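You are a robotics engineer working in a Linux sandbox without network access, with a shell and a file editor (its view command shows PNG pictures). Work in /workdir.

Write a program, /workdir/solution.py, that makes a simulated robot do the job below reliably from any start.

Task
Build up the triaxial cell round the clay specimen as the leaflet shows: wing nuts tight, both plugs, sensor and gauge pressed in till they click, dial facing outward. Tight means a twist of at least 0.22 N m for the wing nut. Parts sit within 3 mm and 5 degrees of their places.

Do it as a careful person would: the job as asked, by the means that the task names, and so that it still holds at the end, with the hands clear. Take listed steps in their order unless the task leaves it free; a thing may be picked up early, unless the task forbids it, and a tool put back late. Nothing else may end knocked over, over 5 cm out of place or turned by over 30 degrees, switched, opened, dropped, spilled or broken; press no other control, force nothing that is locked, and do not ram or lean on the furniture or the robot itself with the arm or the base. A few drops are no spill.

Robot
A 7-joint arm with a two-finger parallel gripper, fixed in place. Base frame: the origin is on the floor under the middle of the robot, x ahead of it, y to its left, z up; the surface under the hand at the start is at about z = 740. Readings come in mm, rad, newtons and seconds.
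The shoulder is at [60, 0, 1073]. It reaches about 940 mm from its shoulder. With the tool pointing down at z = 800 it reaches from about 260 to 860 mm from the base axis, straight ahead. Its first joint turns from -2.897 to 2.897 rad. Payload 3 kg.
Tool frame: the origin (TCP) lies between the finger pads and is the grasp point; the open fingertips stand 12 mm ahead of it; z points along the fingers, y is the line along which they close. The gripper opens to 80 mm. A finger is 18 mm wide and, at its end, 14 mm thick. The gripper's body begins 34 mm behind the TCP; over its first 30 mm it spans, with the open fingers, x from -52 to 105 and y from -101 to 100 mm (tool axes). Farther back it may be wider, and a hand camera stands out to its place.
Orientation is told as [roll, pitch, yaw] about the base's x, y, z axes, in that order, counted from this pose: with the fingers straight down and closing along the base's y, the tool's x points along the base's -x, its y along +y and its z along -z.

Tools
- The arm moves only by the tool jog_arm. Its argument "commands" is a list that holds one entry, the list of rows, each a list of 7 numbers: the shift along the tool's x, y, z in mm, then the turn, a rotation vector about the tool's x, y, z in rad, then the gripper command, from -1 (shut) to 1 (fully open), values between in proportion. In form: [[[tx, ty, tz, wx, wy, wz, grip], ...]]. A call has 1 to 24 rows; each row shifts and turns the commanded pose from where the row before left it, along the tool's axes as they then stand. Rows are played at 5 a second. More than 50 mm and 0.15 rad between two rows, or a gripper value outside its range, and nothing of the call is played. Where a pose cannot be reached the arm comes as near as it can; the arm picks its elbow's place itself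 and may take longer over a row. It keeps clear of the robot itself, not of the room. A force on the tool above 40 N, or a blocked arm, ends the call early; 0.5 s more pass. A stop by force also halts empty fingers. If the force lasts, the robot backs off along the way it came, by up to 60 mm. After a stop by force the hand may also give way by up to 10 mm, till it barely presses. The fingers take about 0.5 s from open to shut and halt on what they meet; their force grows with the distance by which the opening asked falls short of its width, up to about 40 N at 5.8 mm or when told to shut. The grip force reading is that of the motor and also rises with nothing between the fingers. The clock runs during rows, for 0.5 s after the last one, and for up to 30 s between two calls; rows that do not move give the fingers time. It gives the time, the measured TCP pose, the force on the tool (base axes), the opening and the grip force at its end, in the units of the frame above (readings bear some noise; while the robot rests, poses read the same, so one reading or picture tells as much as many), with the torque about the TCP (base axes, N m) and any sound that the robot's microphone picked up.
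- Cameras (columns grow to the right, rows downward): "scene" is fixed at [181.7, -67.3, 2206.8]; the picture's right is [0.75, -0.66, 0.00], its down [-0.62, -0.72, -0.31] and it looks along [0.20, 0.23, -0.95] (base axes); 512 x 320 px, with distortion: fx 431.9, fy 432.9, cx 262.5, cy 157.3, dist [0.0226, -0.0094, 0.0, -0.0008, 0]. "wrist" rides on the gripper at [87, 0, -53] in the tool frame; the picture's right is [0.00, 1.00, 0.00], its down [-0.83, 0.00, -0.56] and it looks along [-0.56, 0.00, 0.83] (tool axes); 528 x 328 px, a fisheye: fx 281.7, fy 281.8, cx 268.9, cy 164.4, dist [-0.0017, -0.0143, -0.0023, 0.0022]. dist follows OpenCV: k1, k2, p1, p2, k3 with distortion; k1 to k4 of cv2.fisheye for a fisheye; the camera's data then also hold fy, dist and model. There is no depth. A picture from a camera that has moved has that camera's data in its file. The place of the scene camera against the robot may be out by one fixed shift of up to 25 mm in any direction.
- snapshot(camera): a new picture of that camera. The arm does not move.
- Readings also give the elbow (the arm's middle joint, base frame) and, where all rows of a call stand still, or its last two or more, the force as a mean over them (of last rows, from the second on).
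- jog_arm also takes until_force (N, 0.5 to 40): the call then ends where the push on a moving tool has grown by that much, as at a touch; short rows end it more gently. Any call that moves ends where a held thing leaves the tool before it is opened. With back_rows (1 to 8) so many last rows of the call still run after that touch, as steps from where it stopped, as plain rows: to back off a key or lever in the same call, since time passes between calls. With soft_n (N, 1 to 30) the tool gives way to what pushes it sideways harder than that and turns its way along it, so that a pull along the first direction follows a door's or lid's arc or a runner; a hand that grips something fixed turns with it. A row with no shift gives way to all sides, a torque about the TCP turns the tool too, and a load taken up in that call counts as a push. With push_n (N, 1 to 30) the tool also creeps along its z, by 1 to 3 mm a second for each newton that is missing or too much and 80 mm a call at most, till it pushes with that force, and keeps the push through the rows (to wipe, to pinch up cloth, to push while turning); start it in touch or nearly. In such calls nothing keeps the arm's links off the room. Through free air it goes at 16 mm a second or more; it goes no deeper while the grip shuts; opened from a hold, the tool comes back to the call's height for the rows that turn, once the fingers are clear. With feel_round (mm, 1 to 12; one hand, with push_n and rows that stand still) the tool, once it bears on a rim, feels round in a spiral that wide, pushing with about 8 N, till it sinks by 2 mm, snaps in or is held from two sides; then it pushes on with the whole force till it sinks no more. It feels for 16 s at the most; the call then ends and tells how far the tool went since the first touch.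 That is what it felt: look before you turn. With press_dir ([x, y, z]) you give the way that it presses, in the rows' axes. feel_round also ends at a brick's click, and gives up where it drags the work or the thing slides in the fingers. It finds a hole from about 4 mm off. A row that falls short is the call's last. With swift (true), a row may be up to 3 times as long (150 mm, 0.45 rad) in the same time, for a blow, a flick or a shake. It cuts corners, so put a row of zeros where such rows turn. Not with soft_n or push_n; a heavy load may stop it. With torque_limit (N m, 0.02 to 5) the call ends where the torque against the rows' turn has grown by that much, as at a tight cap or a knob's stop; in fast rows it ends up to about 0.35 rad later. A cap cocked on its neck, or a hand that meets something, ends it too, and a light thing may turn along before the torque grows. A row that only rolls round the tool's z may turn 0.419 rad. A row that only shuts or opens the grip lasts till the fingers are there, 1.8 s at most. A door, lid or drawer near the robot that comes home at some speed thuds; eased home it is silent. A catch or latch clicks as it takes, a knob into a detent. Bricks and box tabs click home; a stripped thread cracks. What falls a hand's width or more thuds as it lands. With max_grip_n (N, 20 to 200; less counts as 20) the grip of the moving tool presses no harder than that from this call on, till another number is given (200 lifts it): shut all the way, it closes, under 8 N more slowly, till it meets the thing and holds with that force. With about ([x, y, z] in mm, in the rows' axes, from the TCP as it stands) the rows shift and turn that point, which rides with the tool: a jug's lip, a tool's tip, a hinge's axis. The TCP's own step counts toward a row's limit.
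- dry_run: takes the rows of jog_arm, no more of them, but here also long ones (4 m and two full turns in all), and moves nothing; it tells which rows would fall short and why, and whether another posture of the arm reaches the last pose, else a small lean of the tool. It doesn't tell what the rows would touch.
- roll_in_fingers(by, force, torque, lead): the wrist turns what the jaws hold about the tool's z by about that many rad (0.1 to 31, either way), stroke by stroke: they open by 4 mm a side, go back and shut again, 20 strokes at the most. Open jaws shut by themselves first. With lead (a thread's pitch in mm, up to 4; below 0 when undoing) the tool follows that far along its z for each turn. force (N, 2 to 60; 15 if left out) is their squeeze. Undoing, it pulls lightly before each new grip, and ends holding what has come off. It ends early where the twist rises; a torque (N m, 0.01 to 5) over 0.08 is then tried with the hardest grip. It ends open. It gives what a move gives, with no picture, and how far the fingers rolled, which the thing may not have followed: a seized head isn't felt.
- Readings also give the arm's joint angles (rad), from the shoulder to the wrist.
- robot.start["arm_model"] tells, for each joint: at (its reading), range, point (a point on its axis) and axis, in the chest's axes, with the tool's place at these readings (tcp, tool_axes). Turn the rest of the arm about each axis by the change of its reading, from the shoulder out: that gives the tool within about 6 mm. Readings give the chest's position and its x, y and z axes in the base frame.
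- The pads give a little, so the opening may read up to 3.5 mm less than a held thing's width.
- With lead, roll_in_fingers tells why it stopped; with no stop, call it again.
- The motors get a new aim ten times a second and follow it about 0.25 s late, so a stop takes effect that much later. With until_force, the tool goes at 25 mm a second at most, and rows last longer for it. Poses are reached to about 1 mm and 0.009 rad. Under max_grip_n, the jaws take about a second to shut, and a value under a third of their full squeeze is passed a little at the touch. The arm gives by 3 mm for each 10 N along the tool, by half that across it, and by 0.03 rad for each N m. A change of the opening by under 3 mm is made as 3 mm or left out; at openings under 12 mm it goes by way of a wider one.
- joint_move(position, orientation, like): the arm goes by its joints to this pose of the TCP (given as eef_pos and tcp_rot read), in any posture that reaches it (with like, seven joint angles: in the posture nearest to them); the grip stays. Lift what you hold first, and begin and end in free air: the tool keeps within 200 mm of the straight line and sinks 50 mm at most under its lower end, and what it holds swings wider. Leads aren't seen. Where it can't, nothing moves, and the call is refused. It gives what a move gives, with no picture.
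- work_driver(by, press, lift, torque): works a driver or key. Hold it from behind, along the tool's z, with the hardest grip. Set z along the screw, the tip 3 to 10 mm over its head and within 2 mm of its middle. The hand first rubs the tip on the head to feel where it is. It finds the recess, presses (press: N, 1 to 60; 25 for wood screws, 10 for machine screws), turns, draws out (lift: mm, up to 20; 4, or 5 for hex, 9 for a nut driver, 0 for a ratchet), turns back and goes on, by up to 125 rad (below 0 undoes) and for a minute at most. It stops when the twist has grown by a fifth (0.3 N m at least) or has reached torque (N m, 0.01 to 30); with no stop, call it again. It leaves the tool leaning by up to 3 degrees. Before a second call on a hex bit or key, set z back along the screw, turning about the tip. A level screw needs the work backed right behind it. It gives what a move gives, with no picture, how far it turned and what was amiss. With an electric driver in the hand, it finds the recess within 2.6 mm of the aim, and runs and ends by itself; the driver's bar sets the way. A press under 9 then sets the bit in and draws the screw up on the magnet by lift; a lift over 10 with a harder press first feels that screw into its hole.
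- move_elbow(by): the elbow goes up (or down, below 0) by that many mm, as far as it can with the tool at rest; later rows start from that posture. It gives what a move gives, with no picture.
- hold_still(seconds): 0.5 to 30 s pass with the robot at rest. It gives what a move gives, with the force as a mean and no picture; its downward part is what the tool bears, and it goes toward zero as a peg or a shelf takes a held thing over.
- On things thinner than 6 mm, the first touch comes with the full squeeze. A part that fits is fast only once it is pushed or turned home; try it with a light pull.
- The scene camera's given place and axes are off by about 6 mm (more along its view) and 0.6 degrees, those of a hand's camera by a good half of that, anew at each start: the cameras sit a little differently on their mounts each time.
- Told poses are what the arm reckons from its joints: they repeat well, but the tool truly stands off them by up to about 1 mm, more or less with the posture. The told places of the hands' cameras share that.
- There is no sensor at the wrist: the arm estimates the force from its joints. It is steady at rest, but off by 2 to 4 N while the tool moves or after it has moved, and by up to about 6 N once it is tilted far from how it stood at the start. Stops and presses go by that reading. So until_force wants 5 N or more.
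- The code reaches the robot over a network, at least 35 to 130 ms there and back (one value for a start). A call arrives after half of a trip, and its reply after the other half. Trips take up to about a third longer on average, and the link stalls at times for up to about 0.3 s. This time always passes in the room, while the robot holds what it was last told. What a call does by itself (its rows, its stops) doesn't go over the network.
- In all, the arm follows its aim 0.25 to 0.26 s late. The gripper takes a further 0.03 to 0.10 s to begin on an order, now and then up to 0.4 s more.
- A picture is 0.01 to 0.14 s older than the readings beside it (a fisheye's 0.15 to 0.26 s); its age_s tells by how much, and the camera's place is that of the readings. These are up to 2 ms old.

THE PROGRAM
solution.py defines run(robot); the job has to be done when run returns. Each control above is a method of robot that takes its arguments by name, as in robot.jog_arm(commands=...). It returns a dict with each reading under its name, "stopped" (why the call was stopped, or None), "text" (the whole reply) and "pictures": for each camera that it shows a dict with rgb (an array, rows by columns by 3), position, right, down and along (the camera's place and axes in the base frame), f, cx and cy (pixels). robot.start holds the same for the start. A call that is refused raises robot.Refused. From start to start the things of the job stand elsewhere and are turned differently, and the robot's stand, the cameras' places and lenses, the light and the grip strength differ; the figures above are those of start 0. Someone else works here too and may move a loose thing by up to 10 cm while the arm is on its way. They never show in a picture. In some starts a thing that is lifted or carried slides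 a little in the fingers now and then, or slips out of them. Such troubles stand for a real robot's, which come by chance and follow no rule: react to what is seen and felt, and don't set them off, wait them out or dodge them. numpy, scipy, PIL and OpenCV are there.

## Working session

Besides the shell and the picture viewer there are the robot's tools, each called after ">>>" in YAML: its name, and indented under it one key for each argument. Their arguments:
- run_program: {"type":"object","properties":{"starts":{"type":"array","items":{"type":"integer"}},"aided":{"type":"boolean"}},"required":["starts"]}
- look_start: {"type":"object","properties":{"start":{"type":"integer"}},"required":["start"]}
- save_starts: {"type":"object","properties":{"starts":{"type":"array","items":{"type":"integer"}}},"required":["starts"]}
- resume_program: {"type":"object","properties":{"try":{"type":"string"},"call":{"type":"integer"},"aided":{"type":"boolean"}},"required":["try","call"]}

Start 0 reads:
time_s: 0.0
eef_pos: [43.1, 540.2, 1035.7]
tcp_rot: [0.002, 0.002, 0.001]
force: [0.0, 0.0, 0.0]
moment: [0.0, 0.0, 0.0]
width: 79.9
gripper_force: 0.0
joint angles: [1.566, 0.016, 0.037, 2.145, 0.0, 0.979, 1.6]
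elbow: [57.0, 87.1, 1388.1]
chest position: [0.0, 0.0, 1072.7]
chest axes: [[1.0, 0.0, 0.0], [0.0, 1.0, 0.0], [0.0, 0.0, 1.0]]
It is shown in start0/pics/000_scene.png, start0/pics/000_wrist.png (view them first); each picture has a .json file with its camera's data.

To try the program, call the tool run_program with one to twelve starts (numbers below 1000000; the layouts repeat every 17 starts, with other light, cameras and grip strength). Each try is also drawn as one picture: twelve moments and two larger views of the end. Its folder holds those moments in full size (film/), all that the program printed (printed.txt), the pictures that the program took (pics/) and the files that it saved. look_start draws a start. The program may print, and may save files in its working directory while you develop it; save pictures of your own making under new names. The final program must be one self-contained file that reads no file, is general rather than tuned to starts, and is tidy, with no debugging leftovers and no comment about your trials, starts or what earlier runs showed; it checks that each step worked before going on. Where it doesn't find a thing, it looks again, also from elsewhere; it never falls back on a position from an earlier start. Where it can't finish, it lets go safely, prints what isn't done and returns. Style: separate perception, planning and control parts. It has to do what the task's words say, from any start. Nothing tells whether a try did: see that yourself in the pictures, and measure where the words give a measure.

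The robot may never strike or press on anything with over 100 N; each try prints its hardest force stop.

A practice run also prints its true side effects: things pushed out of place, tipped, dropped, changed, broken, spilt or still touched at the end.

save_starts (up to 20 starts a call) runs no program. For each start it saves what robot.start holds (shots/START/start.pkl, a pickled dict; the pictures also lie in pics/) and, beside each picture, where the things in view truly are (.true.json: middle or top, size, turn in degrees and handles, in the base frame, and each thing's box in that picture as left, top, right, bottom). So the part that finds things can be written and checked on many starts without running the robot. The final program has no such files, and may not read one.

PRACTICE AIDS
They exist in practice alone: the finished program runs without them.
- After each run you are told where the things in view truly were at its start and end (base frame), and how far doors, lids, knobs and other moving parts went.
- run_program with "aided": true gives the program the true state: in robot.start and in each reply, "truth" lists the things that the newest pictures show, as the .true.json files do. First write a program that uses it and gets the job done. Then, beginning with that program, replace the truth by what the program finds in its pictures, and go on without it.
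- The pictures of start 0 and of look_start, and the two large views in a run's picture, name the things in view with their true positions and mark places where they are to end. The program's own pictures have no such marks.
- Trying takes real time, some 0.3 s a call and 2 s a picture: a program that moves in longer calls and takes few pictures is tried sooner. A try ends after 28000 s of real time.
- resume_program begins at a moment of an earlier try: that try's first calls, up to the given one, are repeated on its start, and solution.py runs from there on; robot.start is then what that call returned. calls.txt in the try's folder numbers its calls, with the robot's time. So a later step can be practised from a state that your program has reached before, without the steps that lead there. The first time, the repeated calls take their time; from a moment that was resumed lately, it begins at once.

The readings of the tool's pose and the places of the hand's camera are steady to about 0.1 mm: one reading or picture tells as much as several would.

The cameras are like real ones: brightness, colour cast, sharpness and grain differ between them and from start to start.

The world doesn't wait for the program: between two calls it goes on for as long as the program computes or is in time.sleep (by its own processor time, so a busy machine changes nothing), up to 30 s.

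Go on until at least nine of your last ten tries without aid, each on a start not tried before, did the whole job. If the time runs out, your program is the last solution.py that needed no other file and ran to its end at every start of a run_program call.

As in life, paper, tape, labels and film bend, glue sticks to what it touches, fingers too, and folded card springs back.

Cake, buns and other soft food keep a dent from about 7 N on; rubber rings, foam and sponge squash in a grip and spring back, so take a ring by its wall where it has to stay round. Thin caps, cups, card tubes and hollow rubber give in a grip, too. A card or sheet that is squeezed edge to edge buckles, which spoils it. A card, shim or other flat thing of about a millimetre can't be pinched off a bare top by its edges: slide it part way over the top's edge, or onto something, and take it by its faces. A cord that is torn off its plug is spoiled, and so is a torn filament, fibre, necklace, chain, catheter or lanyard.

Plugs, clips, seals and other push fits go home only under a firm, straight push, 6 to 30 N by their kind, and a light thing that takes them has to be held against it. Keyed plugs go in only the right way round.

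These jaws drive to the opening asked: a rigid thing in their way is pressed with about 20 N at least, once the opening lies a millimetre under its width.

```bash
cd /workdir && ls -laR . | head -50 && cat start0/pics/*.json && nproc && free -g && python3 -c "import numpy, scipy, cv2, PIL; print(numpy.__version__, scipy.__version__, cv2.__version__)"; pip list 2>/dev/null | head -80
```

```text
.:
total 16
drwxr-xr-x  4 agent agent 4096 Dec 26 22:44 .
drwxr-xr-x 22 root  root  4096 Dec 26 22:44 ..
drwxr-xr-x  2 agent agent 4096 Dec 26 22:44 pics
drwxr-xr-x  3 agent agent 4096 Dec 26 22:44 start0

./pics:
total 8
drwxr-xr-x 2 agent agent 4096 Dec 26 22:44 .
drwxr-xr-x 4 agent agent 4096 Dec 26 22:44 ..

./start0:
total 12
drwxr-xr-x 3 agent agent 4096 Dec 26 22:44 .
drwxr-xr-x 4 agent agent 4096 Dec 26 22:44 ..
drwxr-xr-x 2 agent agent 4096 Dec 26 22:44 pics

./start0/pics:
total 548
drwxr-xr-x 2 agent agent   4096 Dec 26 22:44 .
drwxr-xr-x 3 agent agent   4096 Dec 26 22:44 ..
-rw-r--r-- 1 agent agent    272 Jan  1  1970 000_scene.json
-rw-r--r-- 1 agent agent 254117 Jan  1  1970 000_scene.png
-rw-r--r-- 1 agent agent    268 Jan  1  1970 000_wrist.json
-rw-r--r-- 1 agent agent 284882 Jan  1  1970 000_wrist.png
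{"position": [181.7, -67.3, 2206.8], "right": [0.7548, -0.6559, 0.0], "down": [-0.6236, -0.7176, -0.3103], "along": [0.2035, 0.2342, -0.9506], "f": 431.9, "cx": 262.5, "cy": 157.3, "fy": 432.9, "dist": [0.0226, -0.0094, 0.0, -0.0008, 0], "model": "radial", "age_s": 0.059}{"position": [-42.9, 540.3, 1089.6], "right": [-0.0023, 1.0, 0.0], "down": [0.8267, 0.0019, 0.5627], "along": [0.5627, 0.0013, -0.8267], "f": 281.7, "cx": 268.9, "cy": 164.4, "fy": 281.8, "dist": [-0.0017, -0.0143, -0.0023, 0.0022], "model": "fisheye", "age_s": 0.181}2
               total        used        free      shared  buff/cache   available
Mem:               3           0           3           0           0           3
Swap:              0           0           0
2.3.5 1.16.1 4.12.0
```

View /workdir/start0/pics/000_scene.png

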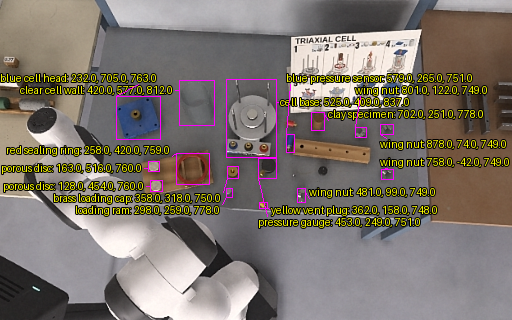

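View /workdir/start0/pics/000_wrist.png

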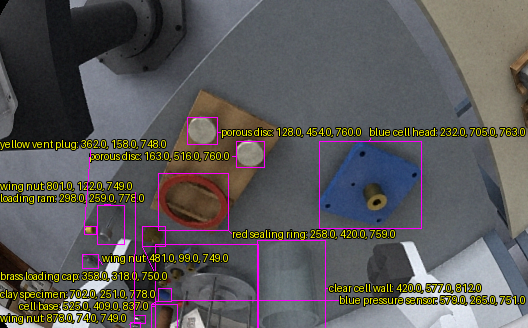

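>>> save_starts:
  starts: [0,1,2,3,4,5,6,7,8,9,10,11,12,13,14,15,16]

```text
shots/0: start.pkl, pics/000_scene.true.json, pics/000_wrist.true.json
shots/1: start.pkl, pics/000_scene.true.json, pics/000_wrist.true.json
shots/2: start.pkl, pics/000_scene.true.json, pics/000_wrist.true.json
shots/3: start.pkl, pics/000_scene.true.json, pics/000_wrist.true.json
shots/4: start.pkl, pics/000_scene.true.json, pics/000_wrist.true.json
shots/5: start.pkl, pics/000_scene.true.json, pics/000_wrist.true.json
shots/6: start.pkl, pics/000_scene.true.json, pics/000_wrist.true.json
shots/7: start.pkl, pics/000_scene.true.json, pics/000_wrist.true.json
shots/8: start.pkl, pics/000_scene.true.json, pics/000_wrist.true.json
shots/9: start.pkl, pics/000_scene.true.json, pics/000_wrist.true.json
shots/10: start.pkl, pics/000_scene.true.json, pics/000_wrist.true.json
shots/11: start.pkl, pics/000_scene.true.json, pics/000_wrist.true.json
shots/12: start.pkl, pics/000_scene.true.json, pics/000_wrist.true.json
shots/13: start.pkl, pics/000_scene.true.json, pics/000_wrist.true.json
shots/14: start.pkl, pics/000_scene.true.json, pics/000_wrist.true.json
shots/15: start.pkl, pics/000_scene.true.json, pics/000_wrist.true.json
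shots/16: start.pkl, pics/000_scene.true.json, pics/000_wrist.true.json
```

>>> look_start:
  start: 1

```text
time_s: 0.0
eef_pos: [547.4, -59.9, 1063.9]
tcp_rot: [0.0, 0.0, 0.0]
force: [0.0, 0.0, 0.0]
moment: [0.0, 0.0, 0.0]
width: 80.0
gripper_force: 0.1
joint angles: [0.058, -0.161, -0.175, 2.271, -0.031, 1.03, -0.098]
elbow: [90.2, -12.9, 1397.9]
chest position: [0.0, 0.0, 1072.9]
chest axes: [[1.0, 0.0, 0.0], [0.0, 1.0, 0.0], [0.0, 0.0, 1.0]]
pictures: runs/002_start1/pics/000_scene.png, runs/002_start1/pics/000_wrist.png
```

```bash
cd /workdir && ls -R shots/0 runs; cat shots/0/pics/000_scene.true.json; echo; python3 -c "
import pickle
s=pickle.load(open('shots/0/start.pkl','rb'))
for k,v in s.items():
    if k!='pictures': print(k,v)
for k,v in s['pictures'].items(): print(k,{a:(b if a!='rgb' else b.shape) for a,b in v.items()})
"
```

```text
runs:
002_start1

runs/002_start1:
pics

runs/002_start1/pics:
000_scene.json
000_scene.png
000_wrist.json
000_wrist.png

shots/0:
pics
start.pkl

shots/0/pics:
000_scene.json
000_scene.png
000_scene.true.json
000_wrist.json
000_wrist.png
000_wrist.true.json
{"time_s": 0.0, "things": [{"name": "cell base", "centre": [525.0, 409.0, 837.0], "size": [176.0, 228.0, 193.0], "yaw": -48.0, "tilt": 0, "foot_top_z": [740.0, 933.0], "box": [226, 79, 276, 157]}, {"name": "red sealing ring", "centre": [258.0, 420.0, 759.0], "size": [114.0, 114.0, 5.0], "yaw": -30.0, "tilt": 0, "foot_top_z": [757.0, 762.0], "box": [176, 153, 209, 184]}, {"name": "porous disc", "centre": [128.0, 454.0, 760.0], "size": [38.0, 38.0, 7.0], "yaw": -30.0, "tilt": 0, "foot_top_z": [757.0, 764.0], "box": [150, 180, 162, 191]}, {"name": "clay specimen", "centre": [702.0, 251.0, 778.0], "size": [38.0, 38.0, 76.0], "yaw": 102.0, "tilt": 0, "foot_top_z": [740.0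, 816.0], "box": [311, 112, 324, 130]}, {"name": "porous disc", "centre": [163.0, 516.0, 760.0], "size": [38.0, 38.0, 7.0], "yaw": -30.0, "tilt": 0, "foot_top_z": [757.0, 764.0], "box": [148, 161, 159, 171]}, {"name": "brass loading cap", "centre": [358.0, 318.0, 750.0], "size": [38.0, 38.0, 20.0], "yaw": -173.0, "tilt": 0, "foot_top_z": [740.0, 760.0], "box": [227, 166, 238, 178]}, {"name": "clear cell wall", "centre": [420.0, 577.0, 812.0], "size": [104.0, 104.0, 145.0], "yaw": -26.0, "tilt": 0, "foot_top_z": [740.0, 885.0], "box": [179, 80, 214, 125]}, {"name": "blue cell head", "centre": [232.0, 705.0, 763.0], "size": [132.0, 132.0, 46.0], "yaw": -21.0, "tilt": 0, "foot_top_z": [740.0, 786.0], "box": [116, 96, 160, 139]}, {"name": "loading ram", "centre": [298.0, 259.0, 778.0], "size": [22.0, 22.0, 76.0], "yaw": 156.0, "tilt": 0, "foot_top_z": [740.0, 816.0], "box": [226, 188, 232, 197]}, {"name": "wing nut", "centre": [481.0, 99.0, 749.0], "size": [46.0, 19.0, 24.0], "yaw": 35.0, "tilt": 90, "foot_top_z": [740.0, 759.0], "box": [297, 188, 305, 202]}, {"name": "wing nut", "centre": [878.0, 74.0, 749.0], "size": [46.0, 19.0, 24.0], "yaw": -13.0, "tilt": 90, "foot_top_z": [740.0, 759.0], "box": [380, 124, 393, 134]}, {"name": "wing nut", "centre": [758.0, -42.0, 749.0], "size": [46.0, 19.0, 24.0], "yaw": 4.0, "tilt": 90, "foot_top_z": [740.0, 759.0], "box": [381, 169, 393, 179]}, {"name": "wing nut", "centre": [801.0, 122.0, 749.0], "size": [46.0, 19.0, 24.0], "yaw": -176.0, "tilt": 90, "foot_top_z": [740.0, 759.0], "box": [355, 127, 366, 137]}, {"name": "yellow vent plug", "centre": [362.0, 158.0, 748.0], "size": [16.0, 16.0, 26.0], "yaw": -82.0, "tilt": 90, "foot_top_z": [740.0, 756.0], "box": [259, 202, 267, 208]}, {"name": "blue pressure sensor", "centre": [579.0,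 265.0, 751.0], "size": [22.0, 22.0, 64.0], "yaw": -142.0, "tilt": 90, "foot_top_z": [740.0, 762.0], "box": [286, 134, 294, 152]}, {"name": "pressure gauge", "centre": [453.0, 249.0, 751.0], "size": [50.0, 22.0, 79.0], "yaw": 98.0, "tilt": 90, "foot_top_z": [740.0, 762.0], "box": [258, 158, 276, 178]}]}
stopped None
text time_s: 0.0
eef_pos: [43.1, 540.2, 1035.7]
tcp_rot: [0.002, 0.002, 0.001]
force: [0.0, 0.0, 0.0]
moment: [0.0, 0.0, 0.0]
width: 79.9
gripper_force: 0.0
joint angles: [1.566, 0.016, 0.037, 2.145, 0.0, 0.979, 1.6]
elbow: [57.0, 87.1, 1388.1]
chest position: [0.0, 0.0, 1072.7]
chest axes: [[1.0, 0.0, 0.0], [0.0, 1.0, 0.0], [0.0, 0.0, 1.0]]
time_s 0.0
eef_pos [43.1, 540.2, 1035.7]
tcp_rot [0.002, 0.002, 0.001]
force [0.0, 0.0, 0.0]
moment [0.0, 0.0, 0.0]
width 79.9
gripper_force 0.0
joint angles [1.566, 0.016, 0.037, 2.145, 0.0, 0.979, 1.6]
elbow [57.0, 87.1, 1388.1]
chest position [0.0, 0.0, 1072.7]
chest axes [[1.0, 0.0, 0.0], [0.0, 1.0, 0.0], [0.0, 0.0, 1.0]]
arm_model {'at': [1.56608, 0.01518, 0.03613, 2.14588, 0.00035, 0.97965, 1.60099], 'range': [[-2.86234, 2.86234], [-1.72788, 1.72788], [-2.86234, 2.86234], [0.10472, 3.03687], [-2.86234, 2.86234], [-0.57596, 3.12414], [-3.64774, 2.07694]], 'point': [[60.0, 0.0, 0.0], [60.0, 0.0, 0.0], [60.0, 4.8, 316.0], [57.4, 87.2, 314.7], [45.9, 452.0, 169.6], [45.9, 452.0, 169.6], [43.0, 540.1, 62.7]], 'axis': [[0.0, 0.0, 1.0], [-1.0, 0.0046, 0.0], [0.0001, 0.0151, 0.9999], [-0.9995, -0.0314, 0.0005], [-0.0264, 0.8305, -0.5564], [-0.9995, -0.0312, 0.0009], [-0.0009, 0.001, -1.0]], 'slides': [False, False, False, False, False, False, False], 'tcp': [43.0, 540.2, -37.3], 'tool_axes': [[-1.0, -0.001, 0.0009], [-0.001, 1.0, 0.001], [-0.0009, 0.001, -1.0]]}
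scene {'position': array([ 181.7,  -67.3, 2206.8]), 'right': array([ 0.7548, -0.6559,  0.    ]), 'down': array([-0.6236, -0.7176, -0.3103]), 'along': array([ 0.2035,  0.2342, -0.9506]), 'f': 431.9, 'cx': 262.5, 'cy': 157.3, 'fy': 432.9, 'dist': array([ 0.0226, -0.0094,  0.    , -0.0008,  0.    ]), 'model': 'radial', 'age_s': 0.059, 'rgb': (320, 512, 3)}
wrist {'position': array([ -42.9,  540.3, 1089.6]), 'right': array([-0.0023,  1.    ,  0.    ]), 'down': array([0.8267, 0.0019, 0.5627]), 'along': array([ 0.5627,  0.0013, -0.8267]), 'f': 281.7, 'cx': 268.9, 'cy': 164.4, 'fy': 281.8, 'dist': array([-0.0017, -0.0143, -0.0023,  0.0022]), 'model': 'fisheye', 'age_s': 0.181, 'rgb': (328, 528, 3)}
```

View /workdir/runs/002_start1/pics/000_scene.png

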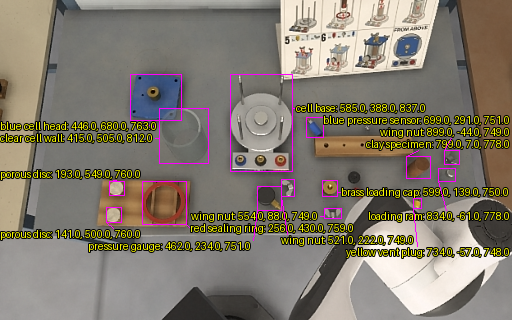

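```bash
cd /workdir && mkdir -p dev && cat > dev/mont.py <<'E'
import cv2, numpy as np, pickle,sys
def load(i): return pickle.load(open(f'/workdir/shots/{i}/start.pkl','rb'))
for name,ids in (('a',range(0,9)),('b',range(9,17))):
    ims=[]
    for i in ids:
        im=load(i)['pictures']['scene']['rgb'][:,:,::-1].copy()
        cv2.putText(im,str(i),(5,20),0,0.7,(0,255,255),2)
        ims.append(im)
    while len(ims)<9: ims.append(ims[0]*0)
    cv2.imwrite(f'dev/m_{name}.png',np.vstack([np.hstack(ims[k:k+3]) for k in (0,3,6)]))
E
python3 dev/mont.py; python3 -c "
import cv2
im=cv2.imread('shots/0/pics/000_scene.png')
cv2.imwrite('dev/z.png',cv2.resize(im[0:230,100:440],None,fx=4,fy=4,interpolation=cv2.INTER_CUBIC))"
```

```text
(no output)
```

View /workdir/dev/m_a.png

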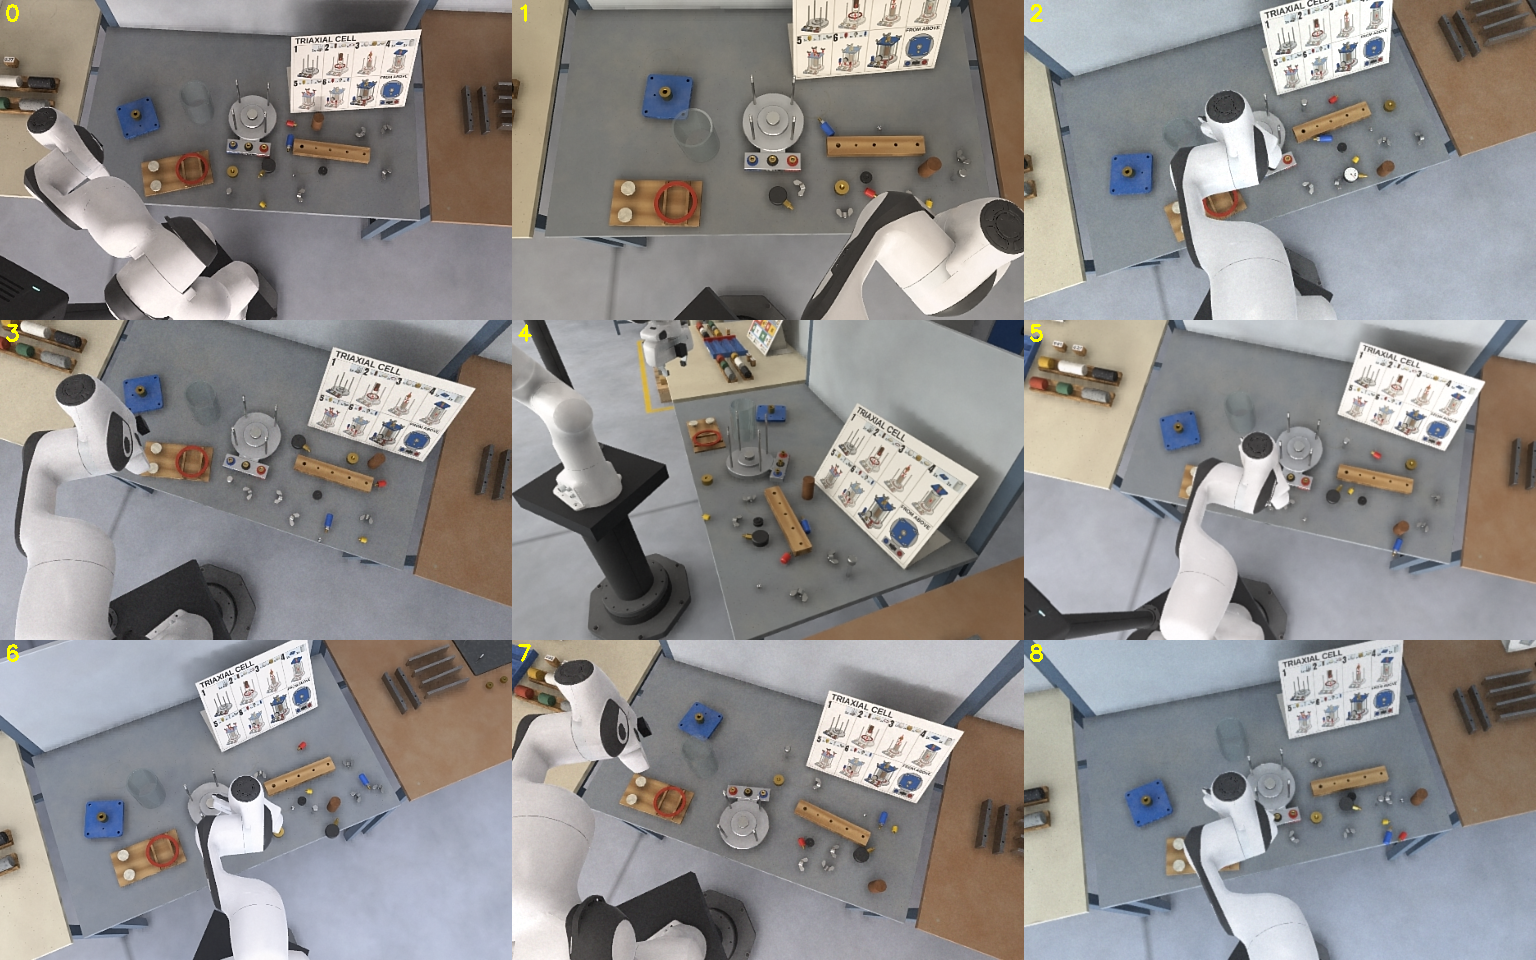

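View /workdir/dev/m_b.png

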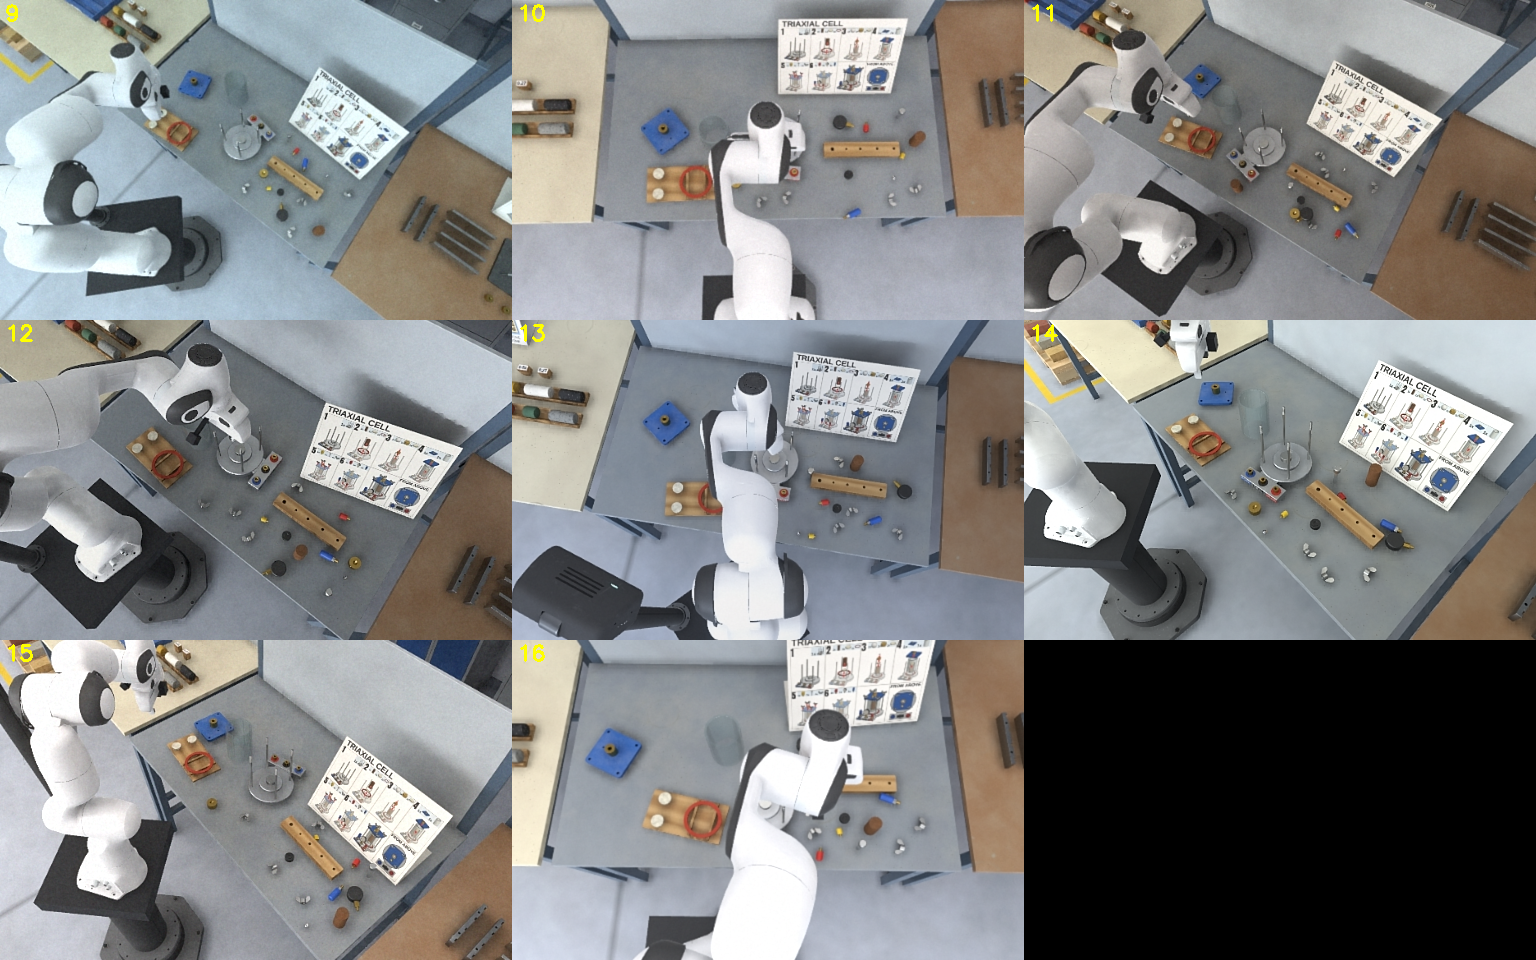

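View /workdir/dev/z.png

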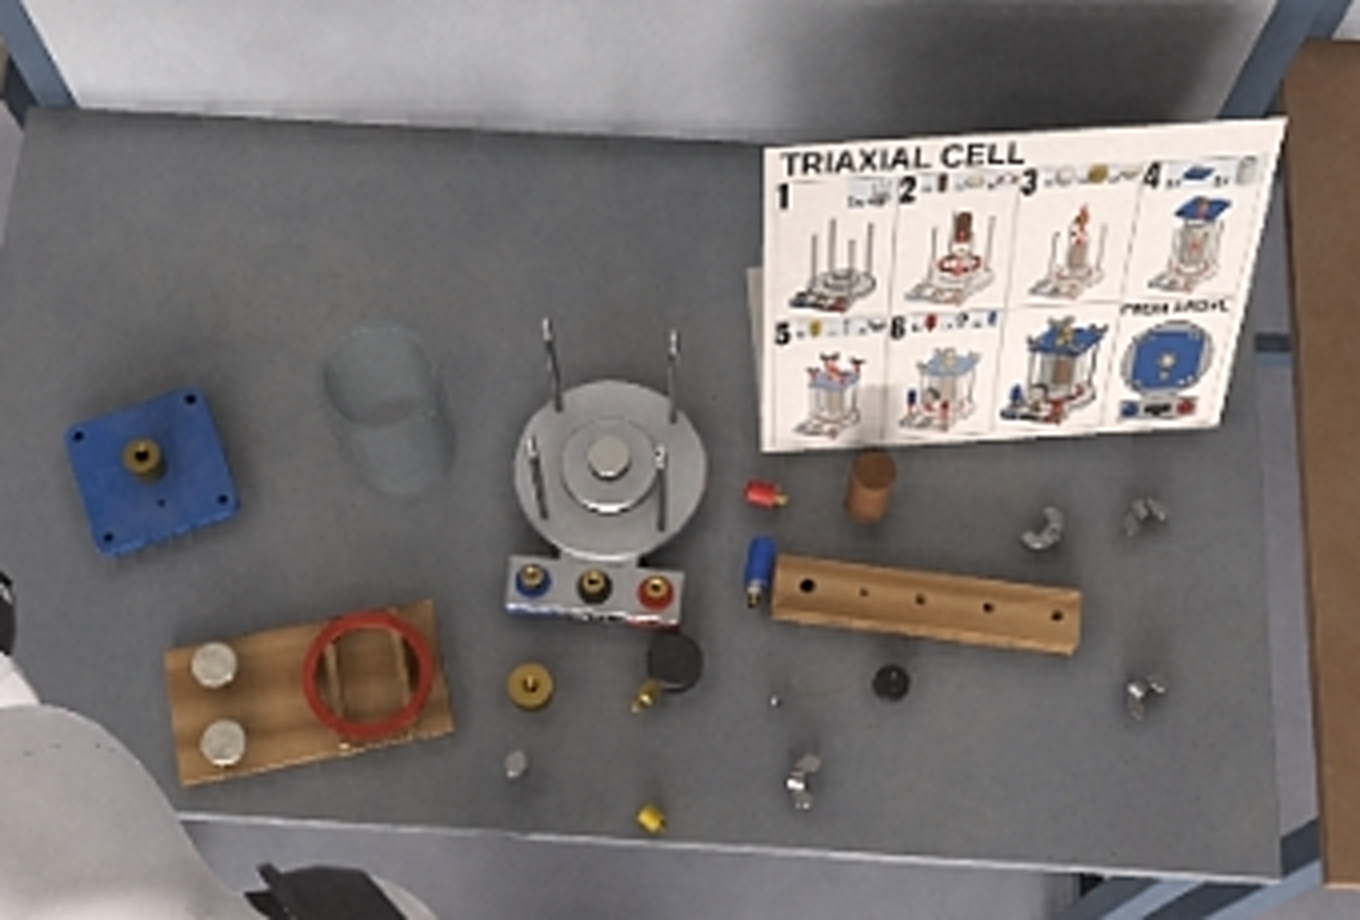

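```bash
cd /workdir && python3 -c "
import json,pickle,collections
by=collections.defaultdict(list)
for i in range(17):
    s=pickle.load(open(f'shots/{i}/start.pkl','rb'))
    seen={}
    for c in ('scene','wrist'):
        d=json.load(open(f'shots/{i}/pics/000_{c}.true.json'))
        for t in d['things']:
            seen[(t['name'],tuple(t['centre']))]=t
    print(i,s['eef_pos'],s['tcp_rot'],s['chest position'],s['arm_model']['point'][0],s['pictures']['scene']['position'],s['pictures']['scene']['f'],s['pictures']['wrist']['f'],s['pictures']['wrist']['rgb'].shape,s['pictures']['wrist']['model'])
    for k,t in seen.items(): by[t['name']].append((i,t))
for n,l in by.items():
    print(n,len(l))
    for i,t in l: print('   ',i,[int(x) for x in t['centre']],[int(x) for x in t['size']],int(t['yaw']),t['tilt'],[int(x) for x in t['foot_top_z']],{k:v for k,v in t.items() if k not in ('name','centre','size','yaw','tilt','foot_top_z','box')} or '')
" | awk 'NR<60 || /^[a-z]/'
```

```text
0 [43.1, 540.2, 1035.7] [0.002, 0.002, 0.001] [0.0, 0.0, 1072.7] [60.0, 0.0, 0.0] [ 181.7  -67.3 2206.8] 431.9 281.7 (328, 528, 3) fisheye
1 [547.4, -59.9, 1063.9] [0.0, 0.0, 0.0] [0.0, 0.0, 1072.9] [60.0, 0.0, 0.0] [ 308.    96.4 1866.8] 418.3 281.7 (328, 528, 3) fisheye
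2 [386.3, 264.0, 1030.9] [0.0, 0.0, 0.002] [0.0, -0.0, 1073.1] [60.0, 0.0, 0.0] [ 212.2   46.5 1909. ] 354.6 281.7 (328, 528, 3) fisheye
3 [216.0, 516.0, 1084.7] [0.0, 0.0, -0.006] [-0.0, 0.1, 1073.2] [60.0, 0.0, 0.0] [ 385.1  118.9 1910.3] 347.2 281.7 (328, 528, 3) fisheye
4 [168.6, 360.8, 1061.0] [-0.004, 0.0, 0.005] [0.0, -0.0, 1072.8] [60.0, 0.0, 0.0] [ 931.8 -471.8 1493. ] 325.2 281.7 (328, 528, 3) fisheye
5 [377.0, 272.6, 1087.4] [0.0, 0.0, 0.002] [0.2, -0.1, 1073.0] [60.0, 0.0, 0.0] [ 265.9  -28.4 2239.8] 431.9 281.7 (328, 528, 3) fisheye
6 [433.1, 197.8, 1034.2] [0.0, 0.0, 0.0] [0.1, 0.1, 1072.7] [60.0, 0.0, 0.0] [ 140.    41.1 2267.4] 431.9 281.7 (328, 528, 3) fisheye
7 [216.1, 508.8, 1092.8] [0.0, 0.0, 0.0] [-0.0, -0.2, 1072.9] [60.0, 0.0, 0.0] [ 377.2  -16.9 1840.2] 320.6 281.7 (328, 528, 3) fisheye
8 [338.3, 347.6, 1077.3] [0.0, 0.0, -0.002] [0.1, -0.1, 1073.0] [60.0, 0.0, 0.0] [ 140.7  108.7 2171.5] 431.9 281.7 (328, 528, 3) fisheye
9 [182.2, 528.1, 994.9] [0.002, 0.0, 0.0] [0.0, 0.1, 1073.0] [60.0, 0.0, 0.0] [ 487.2  -48.7 1873.4] 263.1 281.7 (328, 528, 3) fisheye
10 [506.1, -14.3, 1094.7] [0.0, 0.0, -0.002] [0.1, -0.2, 1073.1] [60.0, 0.0, 0.0] [ 186.   -43.9 2257.6] 431.9 281.7 (328, 528, 3) fisheye
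11 [393.7, 116.0, 1076.4] [0.0, 0.0, 0.0] [-0.1, 0.1, 1073.1] [60.0, 0.0, 0.0] [ 159.4 -406.6 1871.9] 290.0 281.7 (328, 528, 3) fisheye
12 [466.1, -136.2, 1049.7] [0.0, -0.002, 0.0] [0.0, 0.1, 1073.1] [60.0, 0.0, 0.0] [ 153.6 -505.6 1843.3] 328.2 281.7 (328, 528, 3) fisheye
13 [362.5, 426.8, 1081.4] [0.0, 0.0, -0.002] [0.2, -0.0, 1073.2] [60.0, 0.0, 0.0] [  94.1   -8.  2242.8] 431.9 281.7 (328, 528, 3) fisheye
14 [368.7, 315.4, 1074.7] [0.0, 0.0, 0.0] [0.1, -0.1, 1073.1] [60.0, 0.0, 0.0] [ 633.6 -496.3 1617.9] 330.8 281.7 (328, 528, 3) fisheye
15 [73.7, 546.5, 1010.2] [0.0, 0.0, 0.0] [0.1, -0.2, 1072.8] [60.0, 0.0, 0.0] [ 563.7 -577.5 1985.8] 408.5 281.7 (328, 528, 3) fisheye
16 [461.8, -228.9, 1029.0] [0.0, 0.0, 0.0] [-0.0, -0.0, 1073.0] [60.0, 0.0, 0.0] [ 133.4 -146.6 1898.4] 393.6 281.7 (328, 528, 3) fisheye
cell base 17
    0 [525, 409, 837] [176, 228, 193] -48 0 [740, 933] 
    1 [585, 388, 837] [176, 228, 193] -46 0 [740, 933] 
    2 [491, 288, 837] [176, 228, 193] -41 0 [740, 933] 
    3 [524, 482, 837] [176, 228, 193] -44 0 [740, 933] 
    4 [474, 356, 837] [176, 228, 193] 104 0 [740, 933] 
    5 [564, 379, 837] [176, 228, 193] -47 0 [740, 933] 
    6 [476, 348, 837] [176, 228, 193] -36 0 [740, 933] 
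    7 [404, 307, 837] [176, 228, 193] 149 0 [740, 933] 
    8 [533, 392, 837] [176, 228, 193] -45 0 [740, 933] 
    9 [493, 437, 837] [176, 228, 193] 124 0 [740, 933] 
    10 [605, -55, 837] [176, 228, 193] -96 0 [740, 933] 
    11 [490, -96, 837] [176, 228, 193] -105 0 [740, 933] 
    12 [546, -153, 837] [176, 228, 193] 2 0 [740, 933] 
    13 [397, 402, 837] [176, 228, 193] -46 0 [740, 933] 
    14 [592, 213, 837] [176, 228, 193] -37 0 [740, 933] 
    15 [520, 436, 837] [176, 228, 193] 153 0 [740, 933] 
    16 [460, -105, 837] [176, 228, 193] -90 0 [740, 933] 
red sealing ring 17
    0 [258, 420, 759] [114, 114, 5] -30 0 [757, 762] 
    1 [256, 430, 759] [114, 114, 5] -46 0 [757, 762] 
    2 [260, 319, 759] [114, 114, 5] -36 0 [757, 762] 
    3 [300, 516, 759] [114, 114, 5] -32 0 [757, 762] 
    4 [218, 411, 759] [114, 114, 5] -46 0 [757, 762] 
    5 [294, 409, 759] [114, 114, 5] -41 0 [757, 762] 
    6 [275, 462, 759] [114, 114, 5] -46 0 [757, 762] 
    7 [184, 473, 759] [114, 114, 5] -44 0 [757, 762] 
    8 [268, 430, 759] [114, 114, 5] -53 0 [757, 762] 
    9 [184, 507, 759] [114, 114, 5] -42 0 [757, 762] 
    10 [482, 247, 759] [114, 114, 5] -88 0 [757, 762] 
    11 [406, 135, 759] [114, 114, 5] -79 0 [757, 762] 
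    12 [348, 52, 759] [114, 114, 5] -97 0 [757, 762] 
    13 [159, 434, 759] [114, 114, 5] -36 0 [757, 762] 
    14 [320, 302, 759] [114, 114, 5] -45 0 [757, 762] 
    15 [212, 493, 759] [114, 114, 5] -51 0 [757, 762] 
    16 [440, 82, 759] [114, 114, 5] -102 0 [757, 762] 
porous disc 34
    0 [128, 454, 760] [38, 38, 7] -30 0 [757, 764] 
    0 [163, 516, 760] [38, 38, 7] -30 0 [757, 764] 
    1 [141, 500, 760] [38, 38, 7] -46 0 [757, 764] 
    1 [193, 549, 760] [38, 38, 7] -46 0 [757, 764] 
    2 [134, 367, 760] [38, 38, 7] -36 0 [757, 764] 
clay specimen 17
brass loading cap 17
clear cell wall 17
blue cell head 17
loading ram 17
wing nut 68
yellow vent plug 17
blue pressure sensor 17
pressure gauge 8
steel ball 9
```

```bash
cd /workdir && cat > dev/lst.py <<'E'
import json,pickle,collections,math,sys
by=collections.defaultdict(list)
for i in range(17):
    seen={}
    for c in ('scene','wrist'):
        d=json.load(open(f'shots/{i}/pics/000_{c}.true.json'))
        for t in d['things']:
            seen[(t['name'],tuple(t['centre']))]=t
    for k,t in seen.items(): by[t['name']].append((i,t))
for n,l in by.items():
    if n in ('cell base','red sealing ring','porous disc'): continue
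    print(n,len(l),set(tuple(t['size']) for i,t in l),set((t['tilt'],)+tuple(t['foot_top_z']) for i,t in l))
    print('   ',' '.join(f"{i}:({t['centre'][0]:.0f},{t['centre'][1]:.0f} r{math.hypot(t['centre'][0]-60,t['centre'][1]):.0f} y{t['yaw']:.0f})" for i,t in l))
E
python3 dev/lst.py
```

```text
clay specimen 17 {(38.0, 38.0, 76.0)} {(0, 740.0, 816.0)}
    0:(702,251 r689 y102) 1:(799,7 r739 y127) 2:(585,-114 r537 y13) 3:(862,226 r833 y-120) 4:(704,282 r703 y-156) 5:(718,-42 r659 y5) 6:(655,-35 r596 y66) 7:(696,-92 r643 y138) 8:(785,-43 r726 y-47) 9:(735,-15 r675 y147) 10:(620,-541 r779 y5) 11:(315,-107 r277 y101) 12:(378,-514 r604 y60) 13:(645,231 r629 y-134) 14:(890,172 r848 y-136) 15:(766,-96 r712 y176) 16:(421,-421 r555 y178)
brass loading cap 17 {(38.0, 38.0, 20.0)} {(0, 740.0, 760.0)}
    0:(358,318 r436 y-173) 1:(599,139 r557 y-41) 2:(807,-45 r748 y11) 3:(804,275 r793 y-85) 4:(360,199 r360 y19) 5:(897,126 r846 y-97) 6:(493,113 r448 y43) 7:(573,383 r640 y159) 8:(543,217 r530 y-9) 9:(549,260 r554 y29) 10:(479,106 r432 y-71) 11:(343,-351 r451 y-69) 12:(464,-675 r787 y131) 13:(215,289 r328 y-118) 14:(520,49 r463 y-96) 15:(297,303 r385 y-125) 16:(670,-312 r685 y134)
clear cell wall 17 {(104.0, 104.0, 145.0)} {(0, 740.0, 885.0)}
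    0:(420,577 r680 y-26) 1:(415,505 r617 y-53) 2:(374,498 r589 y-92) 3:(425,668 r761 y14) 4:(331,518 r585 y-52) 5:(469,611 r735 y-132) 6:(446,595 r709 y98) 7:(347,559 r628 y-70) 8:(609,601 r814 y102) 9:(476,672 r790 y136) 10:(637,173 r602 y3) 11:(571,111 r523 y-36) 12:(506,41 r448 y-3) 13:(272,554 r593 y-87) 14:(488,400 r586 y73) 15:(365,577 r653 y-39) 16:(671,19 r611 y-78)
blue cell head 17 {(132.0, 132.0, 46.0)} {(0, 740.0, 786.0)}
    0:(232,705 r726 y-21) 1:(446,680 r782 y-140) 2:(202,621 r637 y30) 3:(246,832 r853 y-106) 4:(363,715 r777 y23) 5:(249,699 r724 y162) 6:(301,705 r745 y-65) 7:(403,738 r814 y125) 8:(279,732 r764 y57) 9:(270,769 r797 y61) 10:(674,365 r714 y-52) 11:(639,314 r659 y-7) 12:(610,200 r585 y-66) 13:(175,784 r792 y-82) 14:(311,584 r636 y93) 15:(233,711 r732 y41) 16:(656,381 r707 y154)
loading ram 17 {(22.0, 22.0, 76.0)} {(0, 740.0, 816.0)}
    0:(298,259 r352 y156) 1:(834,-61 r776 y-92) 2:(661,217 r639 y-136) 3:(391,388 r510 y-5) 4:(909,43 r850 y177) 5:(731,316 r742 y-88) 6:(608,23 r548 y94) 7:(644,459 r743 y-43) 8:(698,65 r641 y-149) 9:(685,403 r744 y-7) 10:(715,-487 r816 y8) 11:(418,-288 r459 y-5) 12:(327,-649 r702 y50) 13:(486,299 r520 y-24) 14:(771,167 r730 y156) 15:(864,70 r807 y36) 16:(362,-382 r487 y145)
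wing nut 68 {(46.0, 19.0, 24.0)} {(90, 734.0, 765.0), (94, 733.0, 765.0), (90, 740.0, 759.0)}
    0:(481,99 r432 y35) 0:(878,74 r821 y-13) 0:(758,-42 r699 y4) 0:(801,122 r751 y-176) 1:(554,88 r502 y138) 1:(899,-44 r840 y83) 1:(703,-11 r643 y-159) 1:(521,222 r512 y-115) 2:(483,2 r423 y24) 2:(426,82 r375 y-113) 2:(745,-179 r708 y-140) 2:(682,-78 r627 y-73) 3:(426,332 r494 y-93) 3:(524,183 r499 y29) 3:(742,72 r686 y-49) 3:(513,271 r528 y-130) 4:(550,79 r496 y105) 4:(538,182 r511 y-141) 4:(815,-67 r758 y-1) 4:(855,76 r799 y121) 5:(797,-78 r741 y-64) 5:(389,276 r429 y43) 5:(442,245 r454 y4) 5:(896,-26 r836 y-100) 6:(726,-104 r674 y-117) 6:(839,-34 r780 y116) 6:(788,-170 r748 y-91) 6:(669,255 r660 y-69) 7:(695,311 r707 y-136) 7:(516,75 r462 y42) 7:(634,68 r578 y45) 7:(587,32 r528 y120) 8:(443,247 r456 y64) 8:(720,324 r735 y-86) 8:(738,42 r679 y36) 8:(558,98 r508 y-27) 9:(461,206 r451 y61) 9:(695,116 r646 y-29) 9:(627,-2 r567 y54) 9:(905,121 r854 y-166) 10:(412,18 r352 y-44) 10:(446,-528 r654 y103) 10:(424,-72 r371 y-17) 10:(409,-441 r562 y10) 11:(550,-374 r616 y-122) 11:(605,-321 r633 y-94) 11:(340,-427 r511 y80) 11:(595,-567 r780 y-154) 12:(315,-147 r294 y101) 12:(358,-254 r392 y109) 12:(569,-373 r631 y-87) 12:(319,-347 r433 y153) 13:(609,279 r616 y-92) 13:(453,90 r403 y-3) 13:(527,107 r479 y-14) 13:(609,-49 r551 y-88) 14:(440,102 r393 y-37) 14:(685,-84 r631 y130) 14:(847,-140 r799 y54) 14:(733,-152 r690 y121) 15:(430,257 r450 y-25) 15:(694,248 r681 y-16) 15:(652,-37 r593 y-175) 15:(547,64 r491 y-57) 16:(466,-250 r477 y-97) 16:(366,-503 r589 y165) 16:(434,-570 r682 y146) 16:(405,-251 r427 y-56)
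yellow vent plug 17 {(16.0, 16.0, 26.0)} {(90, 740.0, 756.0)}
    0:(362,158 r341 y-82) 1:(734,-57 r676 y26) 2:(583,-18 r523 y-12) 3:(695,19 r635 y137) 4:(453,53 r397 y-174) 5:(658,164 r620 y22) 6:(678,66 r622 y105) 7:(860,42 r801 y-131) 8:(659,8 r599 y-52) 9:(559,191 r534 y171) 10:(571,-493 r710 y-24) 11:(446,-478 r614 y81) 12:(401,-353 r491 y-76) 13:(361,119 r324 y-42) 14:(609,33 r550 y-137) 15:(689,193 r658 y-79) 16:(408,-329 r479 y-166)
blue pressure sensor 17 {(22.0, 22.0, 64.0)} {(90, 738.0, 764.0), (90, 740.0, 762.0)}
    0:(579,265 r583 y-142) 1:(699,291 r702 y81) 2:(596,112 r548 y119) 3:(619,117 r571 y-132) 4:(745,153 r702 y125) 5:(673,-88 r619 y-149) 6:(791,-116 r740 y-130) 7:(838,89 r783 y-139) 8:(622,-20 r562 y-79) 9:(737,273 r730 y-111) 10:(360,-297 r422 y115) 11:(401,-567 r662 y-109) 12:(430,-598 r703 y-81) 13:(563,36 r504 y164) 14:(929,4 r869 y-30) 15:(757,-2 r697 y50) 16:(512,-485 r663 y-111)
pressure gauge 8 {(50.0, 22.0, 79.0)} {(93, 738.0, 778.0), (90, 740.0, 762.0)}
    0:(453,249 r465 y98) 1:(462,234 r465 y-177) 3:(672,401 r732 y-157) 7:(723,16 r663 y-90) 8:(641,140 r598 y-167) 9:(603,83 r549 y-4) 15:(817,-18 r757 y-172) 16:(706,-228 r685 y-107)
steel ball 9 {(14.0, 14.0, 14.0)} {(0, 740.0, 754.0)}
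    2:(700,-21 r640 y-8) 4:(713,-88 r659 y140) 5:(459,166 r432 y160) 6:(596,97 r545 y-91) 10:(488,-456 r625 y175) 11:(599,-435 r693 y69) 12:(407,-676 r760 y98) 13:(327,153 r308 y178) 14:(556,-28 r497 y-38)
```

```bash
cd /workdir && cat > dev/basic.py <<'E'
import numpy as np, cv2, pickle, os, time, math
from scipy.spatial.transform import Rotation as Rot
R0=np.diag([-1.,1.,-1.])
def rot_of(rpy): return Rot.from_euler('xyz',rpy).as_matrix()@R0
def rpy_of(R): return Rot.from_matrix(R@R0).as_euler('xyz')
def Rz(a): return Rot.from_rotvec([0,0,a]).as_matrix()
def Ry(a): return Rot.from_rotvec([0,a,0]).as_matrix()
def Rx(a): return Rot.from_rotvec([a,0,0]).as_matrix()
CAM_P=np.array([87.,0,-53]); CAM_A=np.array([-0.5627,0,0.8267])
class Arm:
    def __init__(s,robot):
        s.r=robot; s.last=robot.start; s.grip=1.0; s.n=0
    @property
    def p(s): return np.array(s.last['eef_pos'],float)
    @property
    def R(s): return rot_of(s.last['tcp_rot'])
    def rows(s,p,R,step=45,astep=0.14,p0=None,R0_=None):
        p0=s.p if p0 is None else p0; Ra=s.R if R0_ is None else R0_
        rv=Rot.from_matrix(Ra.T@R).as_rotvec()
        n=max(1,int(np.ceil(max(np.linalg.norm(p-p0)/step,np.linalg.norm(rv)/astep))))
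        out=[]
        for k in range(n):
            Rk=Ra@Rot.from_rotvec(rv*k/n).as_matrix()
            out.append(list(Rk.T@((p-p0)/n))+list(rv/n)+[s.grip])
        return [[float(x) for x in r] for r in out]
    def move(s,p,R=None,step=45,astep=0.14,**kw):
        R=s.R if R is None else R
        rows=s.rows(np.array(p,float),R,step,astep)
        while rows:
            s.last=s.r.jog_arm(commands=[rows[:24]],**kw); rows=rows[24:]
            if s.last['stopped']: print('STOPPED',s.last['stopped']); break
        return s.last
    def jmove(s,p,R,like=None):
        kw={} if like is None else {'like':like}
        s.last=s.r.joint_move(position=[float(x) for x in p],orientation=[float(x) for x in rpy_of(R)],**kw); return s.last
    def snap(s,name,cam='wrist'):
        r=s.r.snapshot(camera=cam)
        pickle.dump(r,open(f'{name}.pkl','wb'))
        cv2.imwrite(f'{name}.png',r['pictures'][cam]['rgb'][:,:,::-1])
        return r
def look_pose(target,dist,yaw,pitch=0.0):
    """tool pose whose camera looks at target from dist; pitch>0 tilts the view toward straight down"""
    R=Rz(yaw)@Ry(pitch)@R0
    cam=np.array(target,float)-dist*(R@CAM_A)
    return cam-R@CAM_P,R
E
cat > dev/e1.py <<'E'
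def run(robot):
    print(os.getcwd(), os.path.exists('/workdir/dev/basic.py'))
    a=Arm(robot)
    t=time.time()
    yaw=np.radians(45)
    a.move([450,300,1100],Rz(yaw)@R0)
    print(a.last['text'],a.last['pictures'].keys(),time.time()-t)
    r=a.snap('v0'); print(r['text'],r.keys(),time.time()-t)
    # leaflet
    for k,(tg,d) in enumerate((([840,300,880],420),([770,370,930],230),([900,240,930],230),([740,350,820],230),([870,220,820],230))):
        p,R=look_pose(tg,d,yaw,-0.35)
        print(p)
        a.move(p,R); print(a.last['text'])
        a.snap(f'leaf{k}')
E
cat dev/basic.py dev/e1.py > solution.py
python3 - <<'E'
import sys; sys.path.insert(0,'dev')
from basic import *
s=pickle.load(open('shots/0/start.pkl','rb'))['pictures']['scene']
def ray(u,v):
    d=s['right']*(u-s['cx'])/s['f']+s['down']*(v-s['cy'])/s['f']+s['along']; return d
for uv,z in (((291,112),745),((405,106),745),((291,37),950),((421,30),950),((291,37),1000),((421,30),1000)):
    d=ray(*uv); print(uv,s['position']+d*(z-s['position'][2])/d[2])
for tg,d in (([840,300,880],420),([770,370,930],230),([900,240,930],230),([740,350,820],230),([870,220,820],230)): print(look_pose(tg,d,np.radians(45),-0.35)[0])
E
```

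```text
(291, 112) [689.18206019 356.54059975 745.        ]
(405, 106) [1024.16121032   97.5246236   745.        ]
(291, 37) [802.70876031 501.05264064 950.        ]
(421, 30) [1153.47759802  232.59175262  950.        ]
(291, 37) [ 778.00281026  478.44153941 1000.        ]
(421, 30) [1114.81680879  220.66098589 1000.        ]
[ 669.47015455  129.47015455 1105.17030216]
[ 708.57046745  308.57046745 1044.28044532]
[ 838.57046745  178.57046745 1044.28044532]
[678.57046745 288.57046745 934.28044532]
[808.57046745 158.57046745 934.28044532]
```

```bash
cd /workdir && cat > dev/e1.py <<'E'
def run(robot):
    print(os.getcwd(), os.path.exists('/workdir/dev/basic.py'))
    a=Arm(robot)
    t=time.time()
    yaw=np.radians(52)
    a.move([450,300,1100],Rz(yaw)@R0)
    print(a.last['text'],a.last['pictures'].keys(),time.time()-t)
    r=a.snap('v0'); print(r['text'],r.keys(),time.time()-t)
    o=np.array([689,356,745.]); ex=np.array([335,-259,0.]); ey=np.array([89,122,255.])
    views=[(0.5,0.5,330)]+[(u,0.72,150) for u in (0.13,0.38,0.62,0.87)]+[(u,0.3,160) for u in (0.87,0.62,0.38,0.13)]
    for k,(u,v,d) in enumerate(views):
        p,R=look_pose(o+u*ex+v*ey,d,yaw,-0.45 if v>0.4 else -0.25)
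        print(p)
        a.move(p,R); print(a.last['eef_pos'],a.last['stopped'])
        a.snap(f'leaf{k}')
E
cat dev/basic.py dev/e1.py > solution.py
```

```text
(no output)
```

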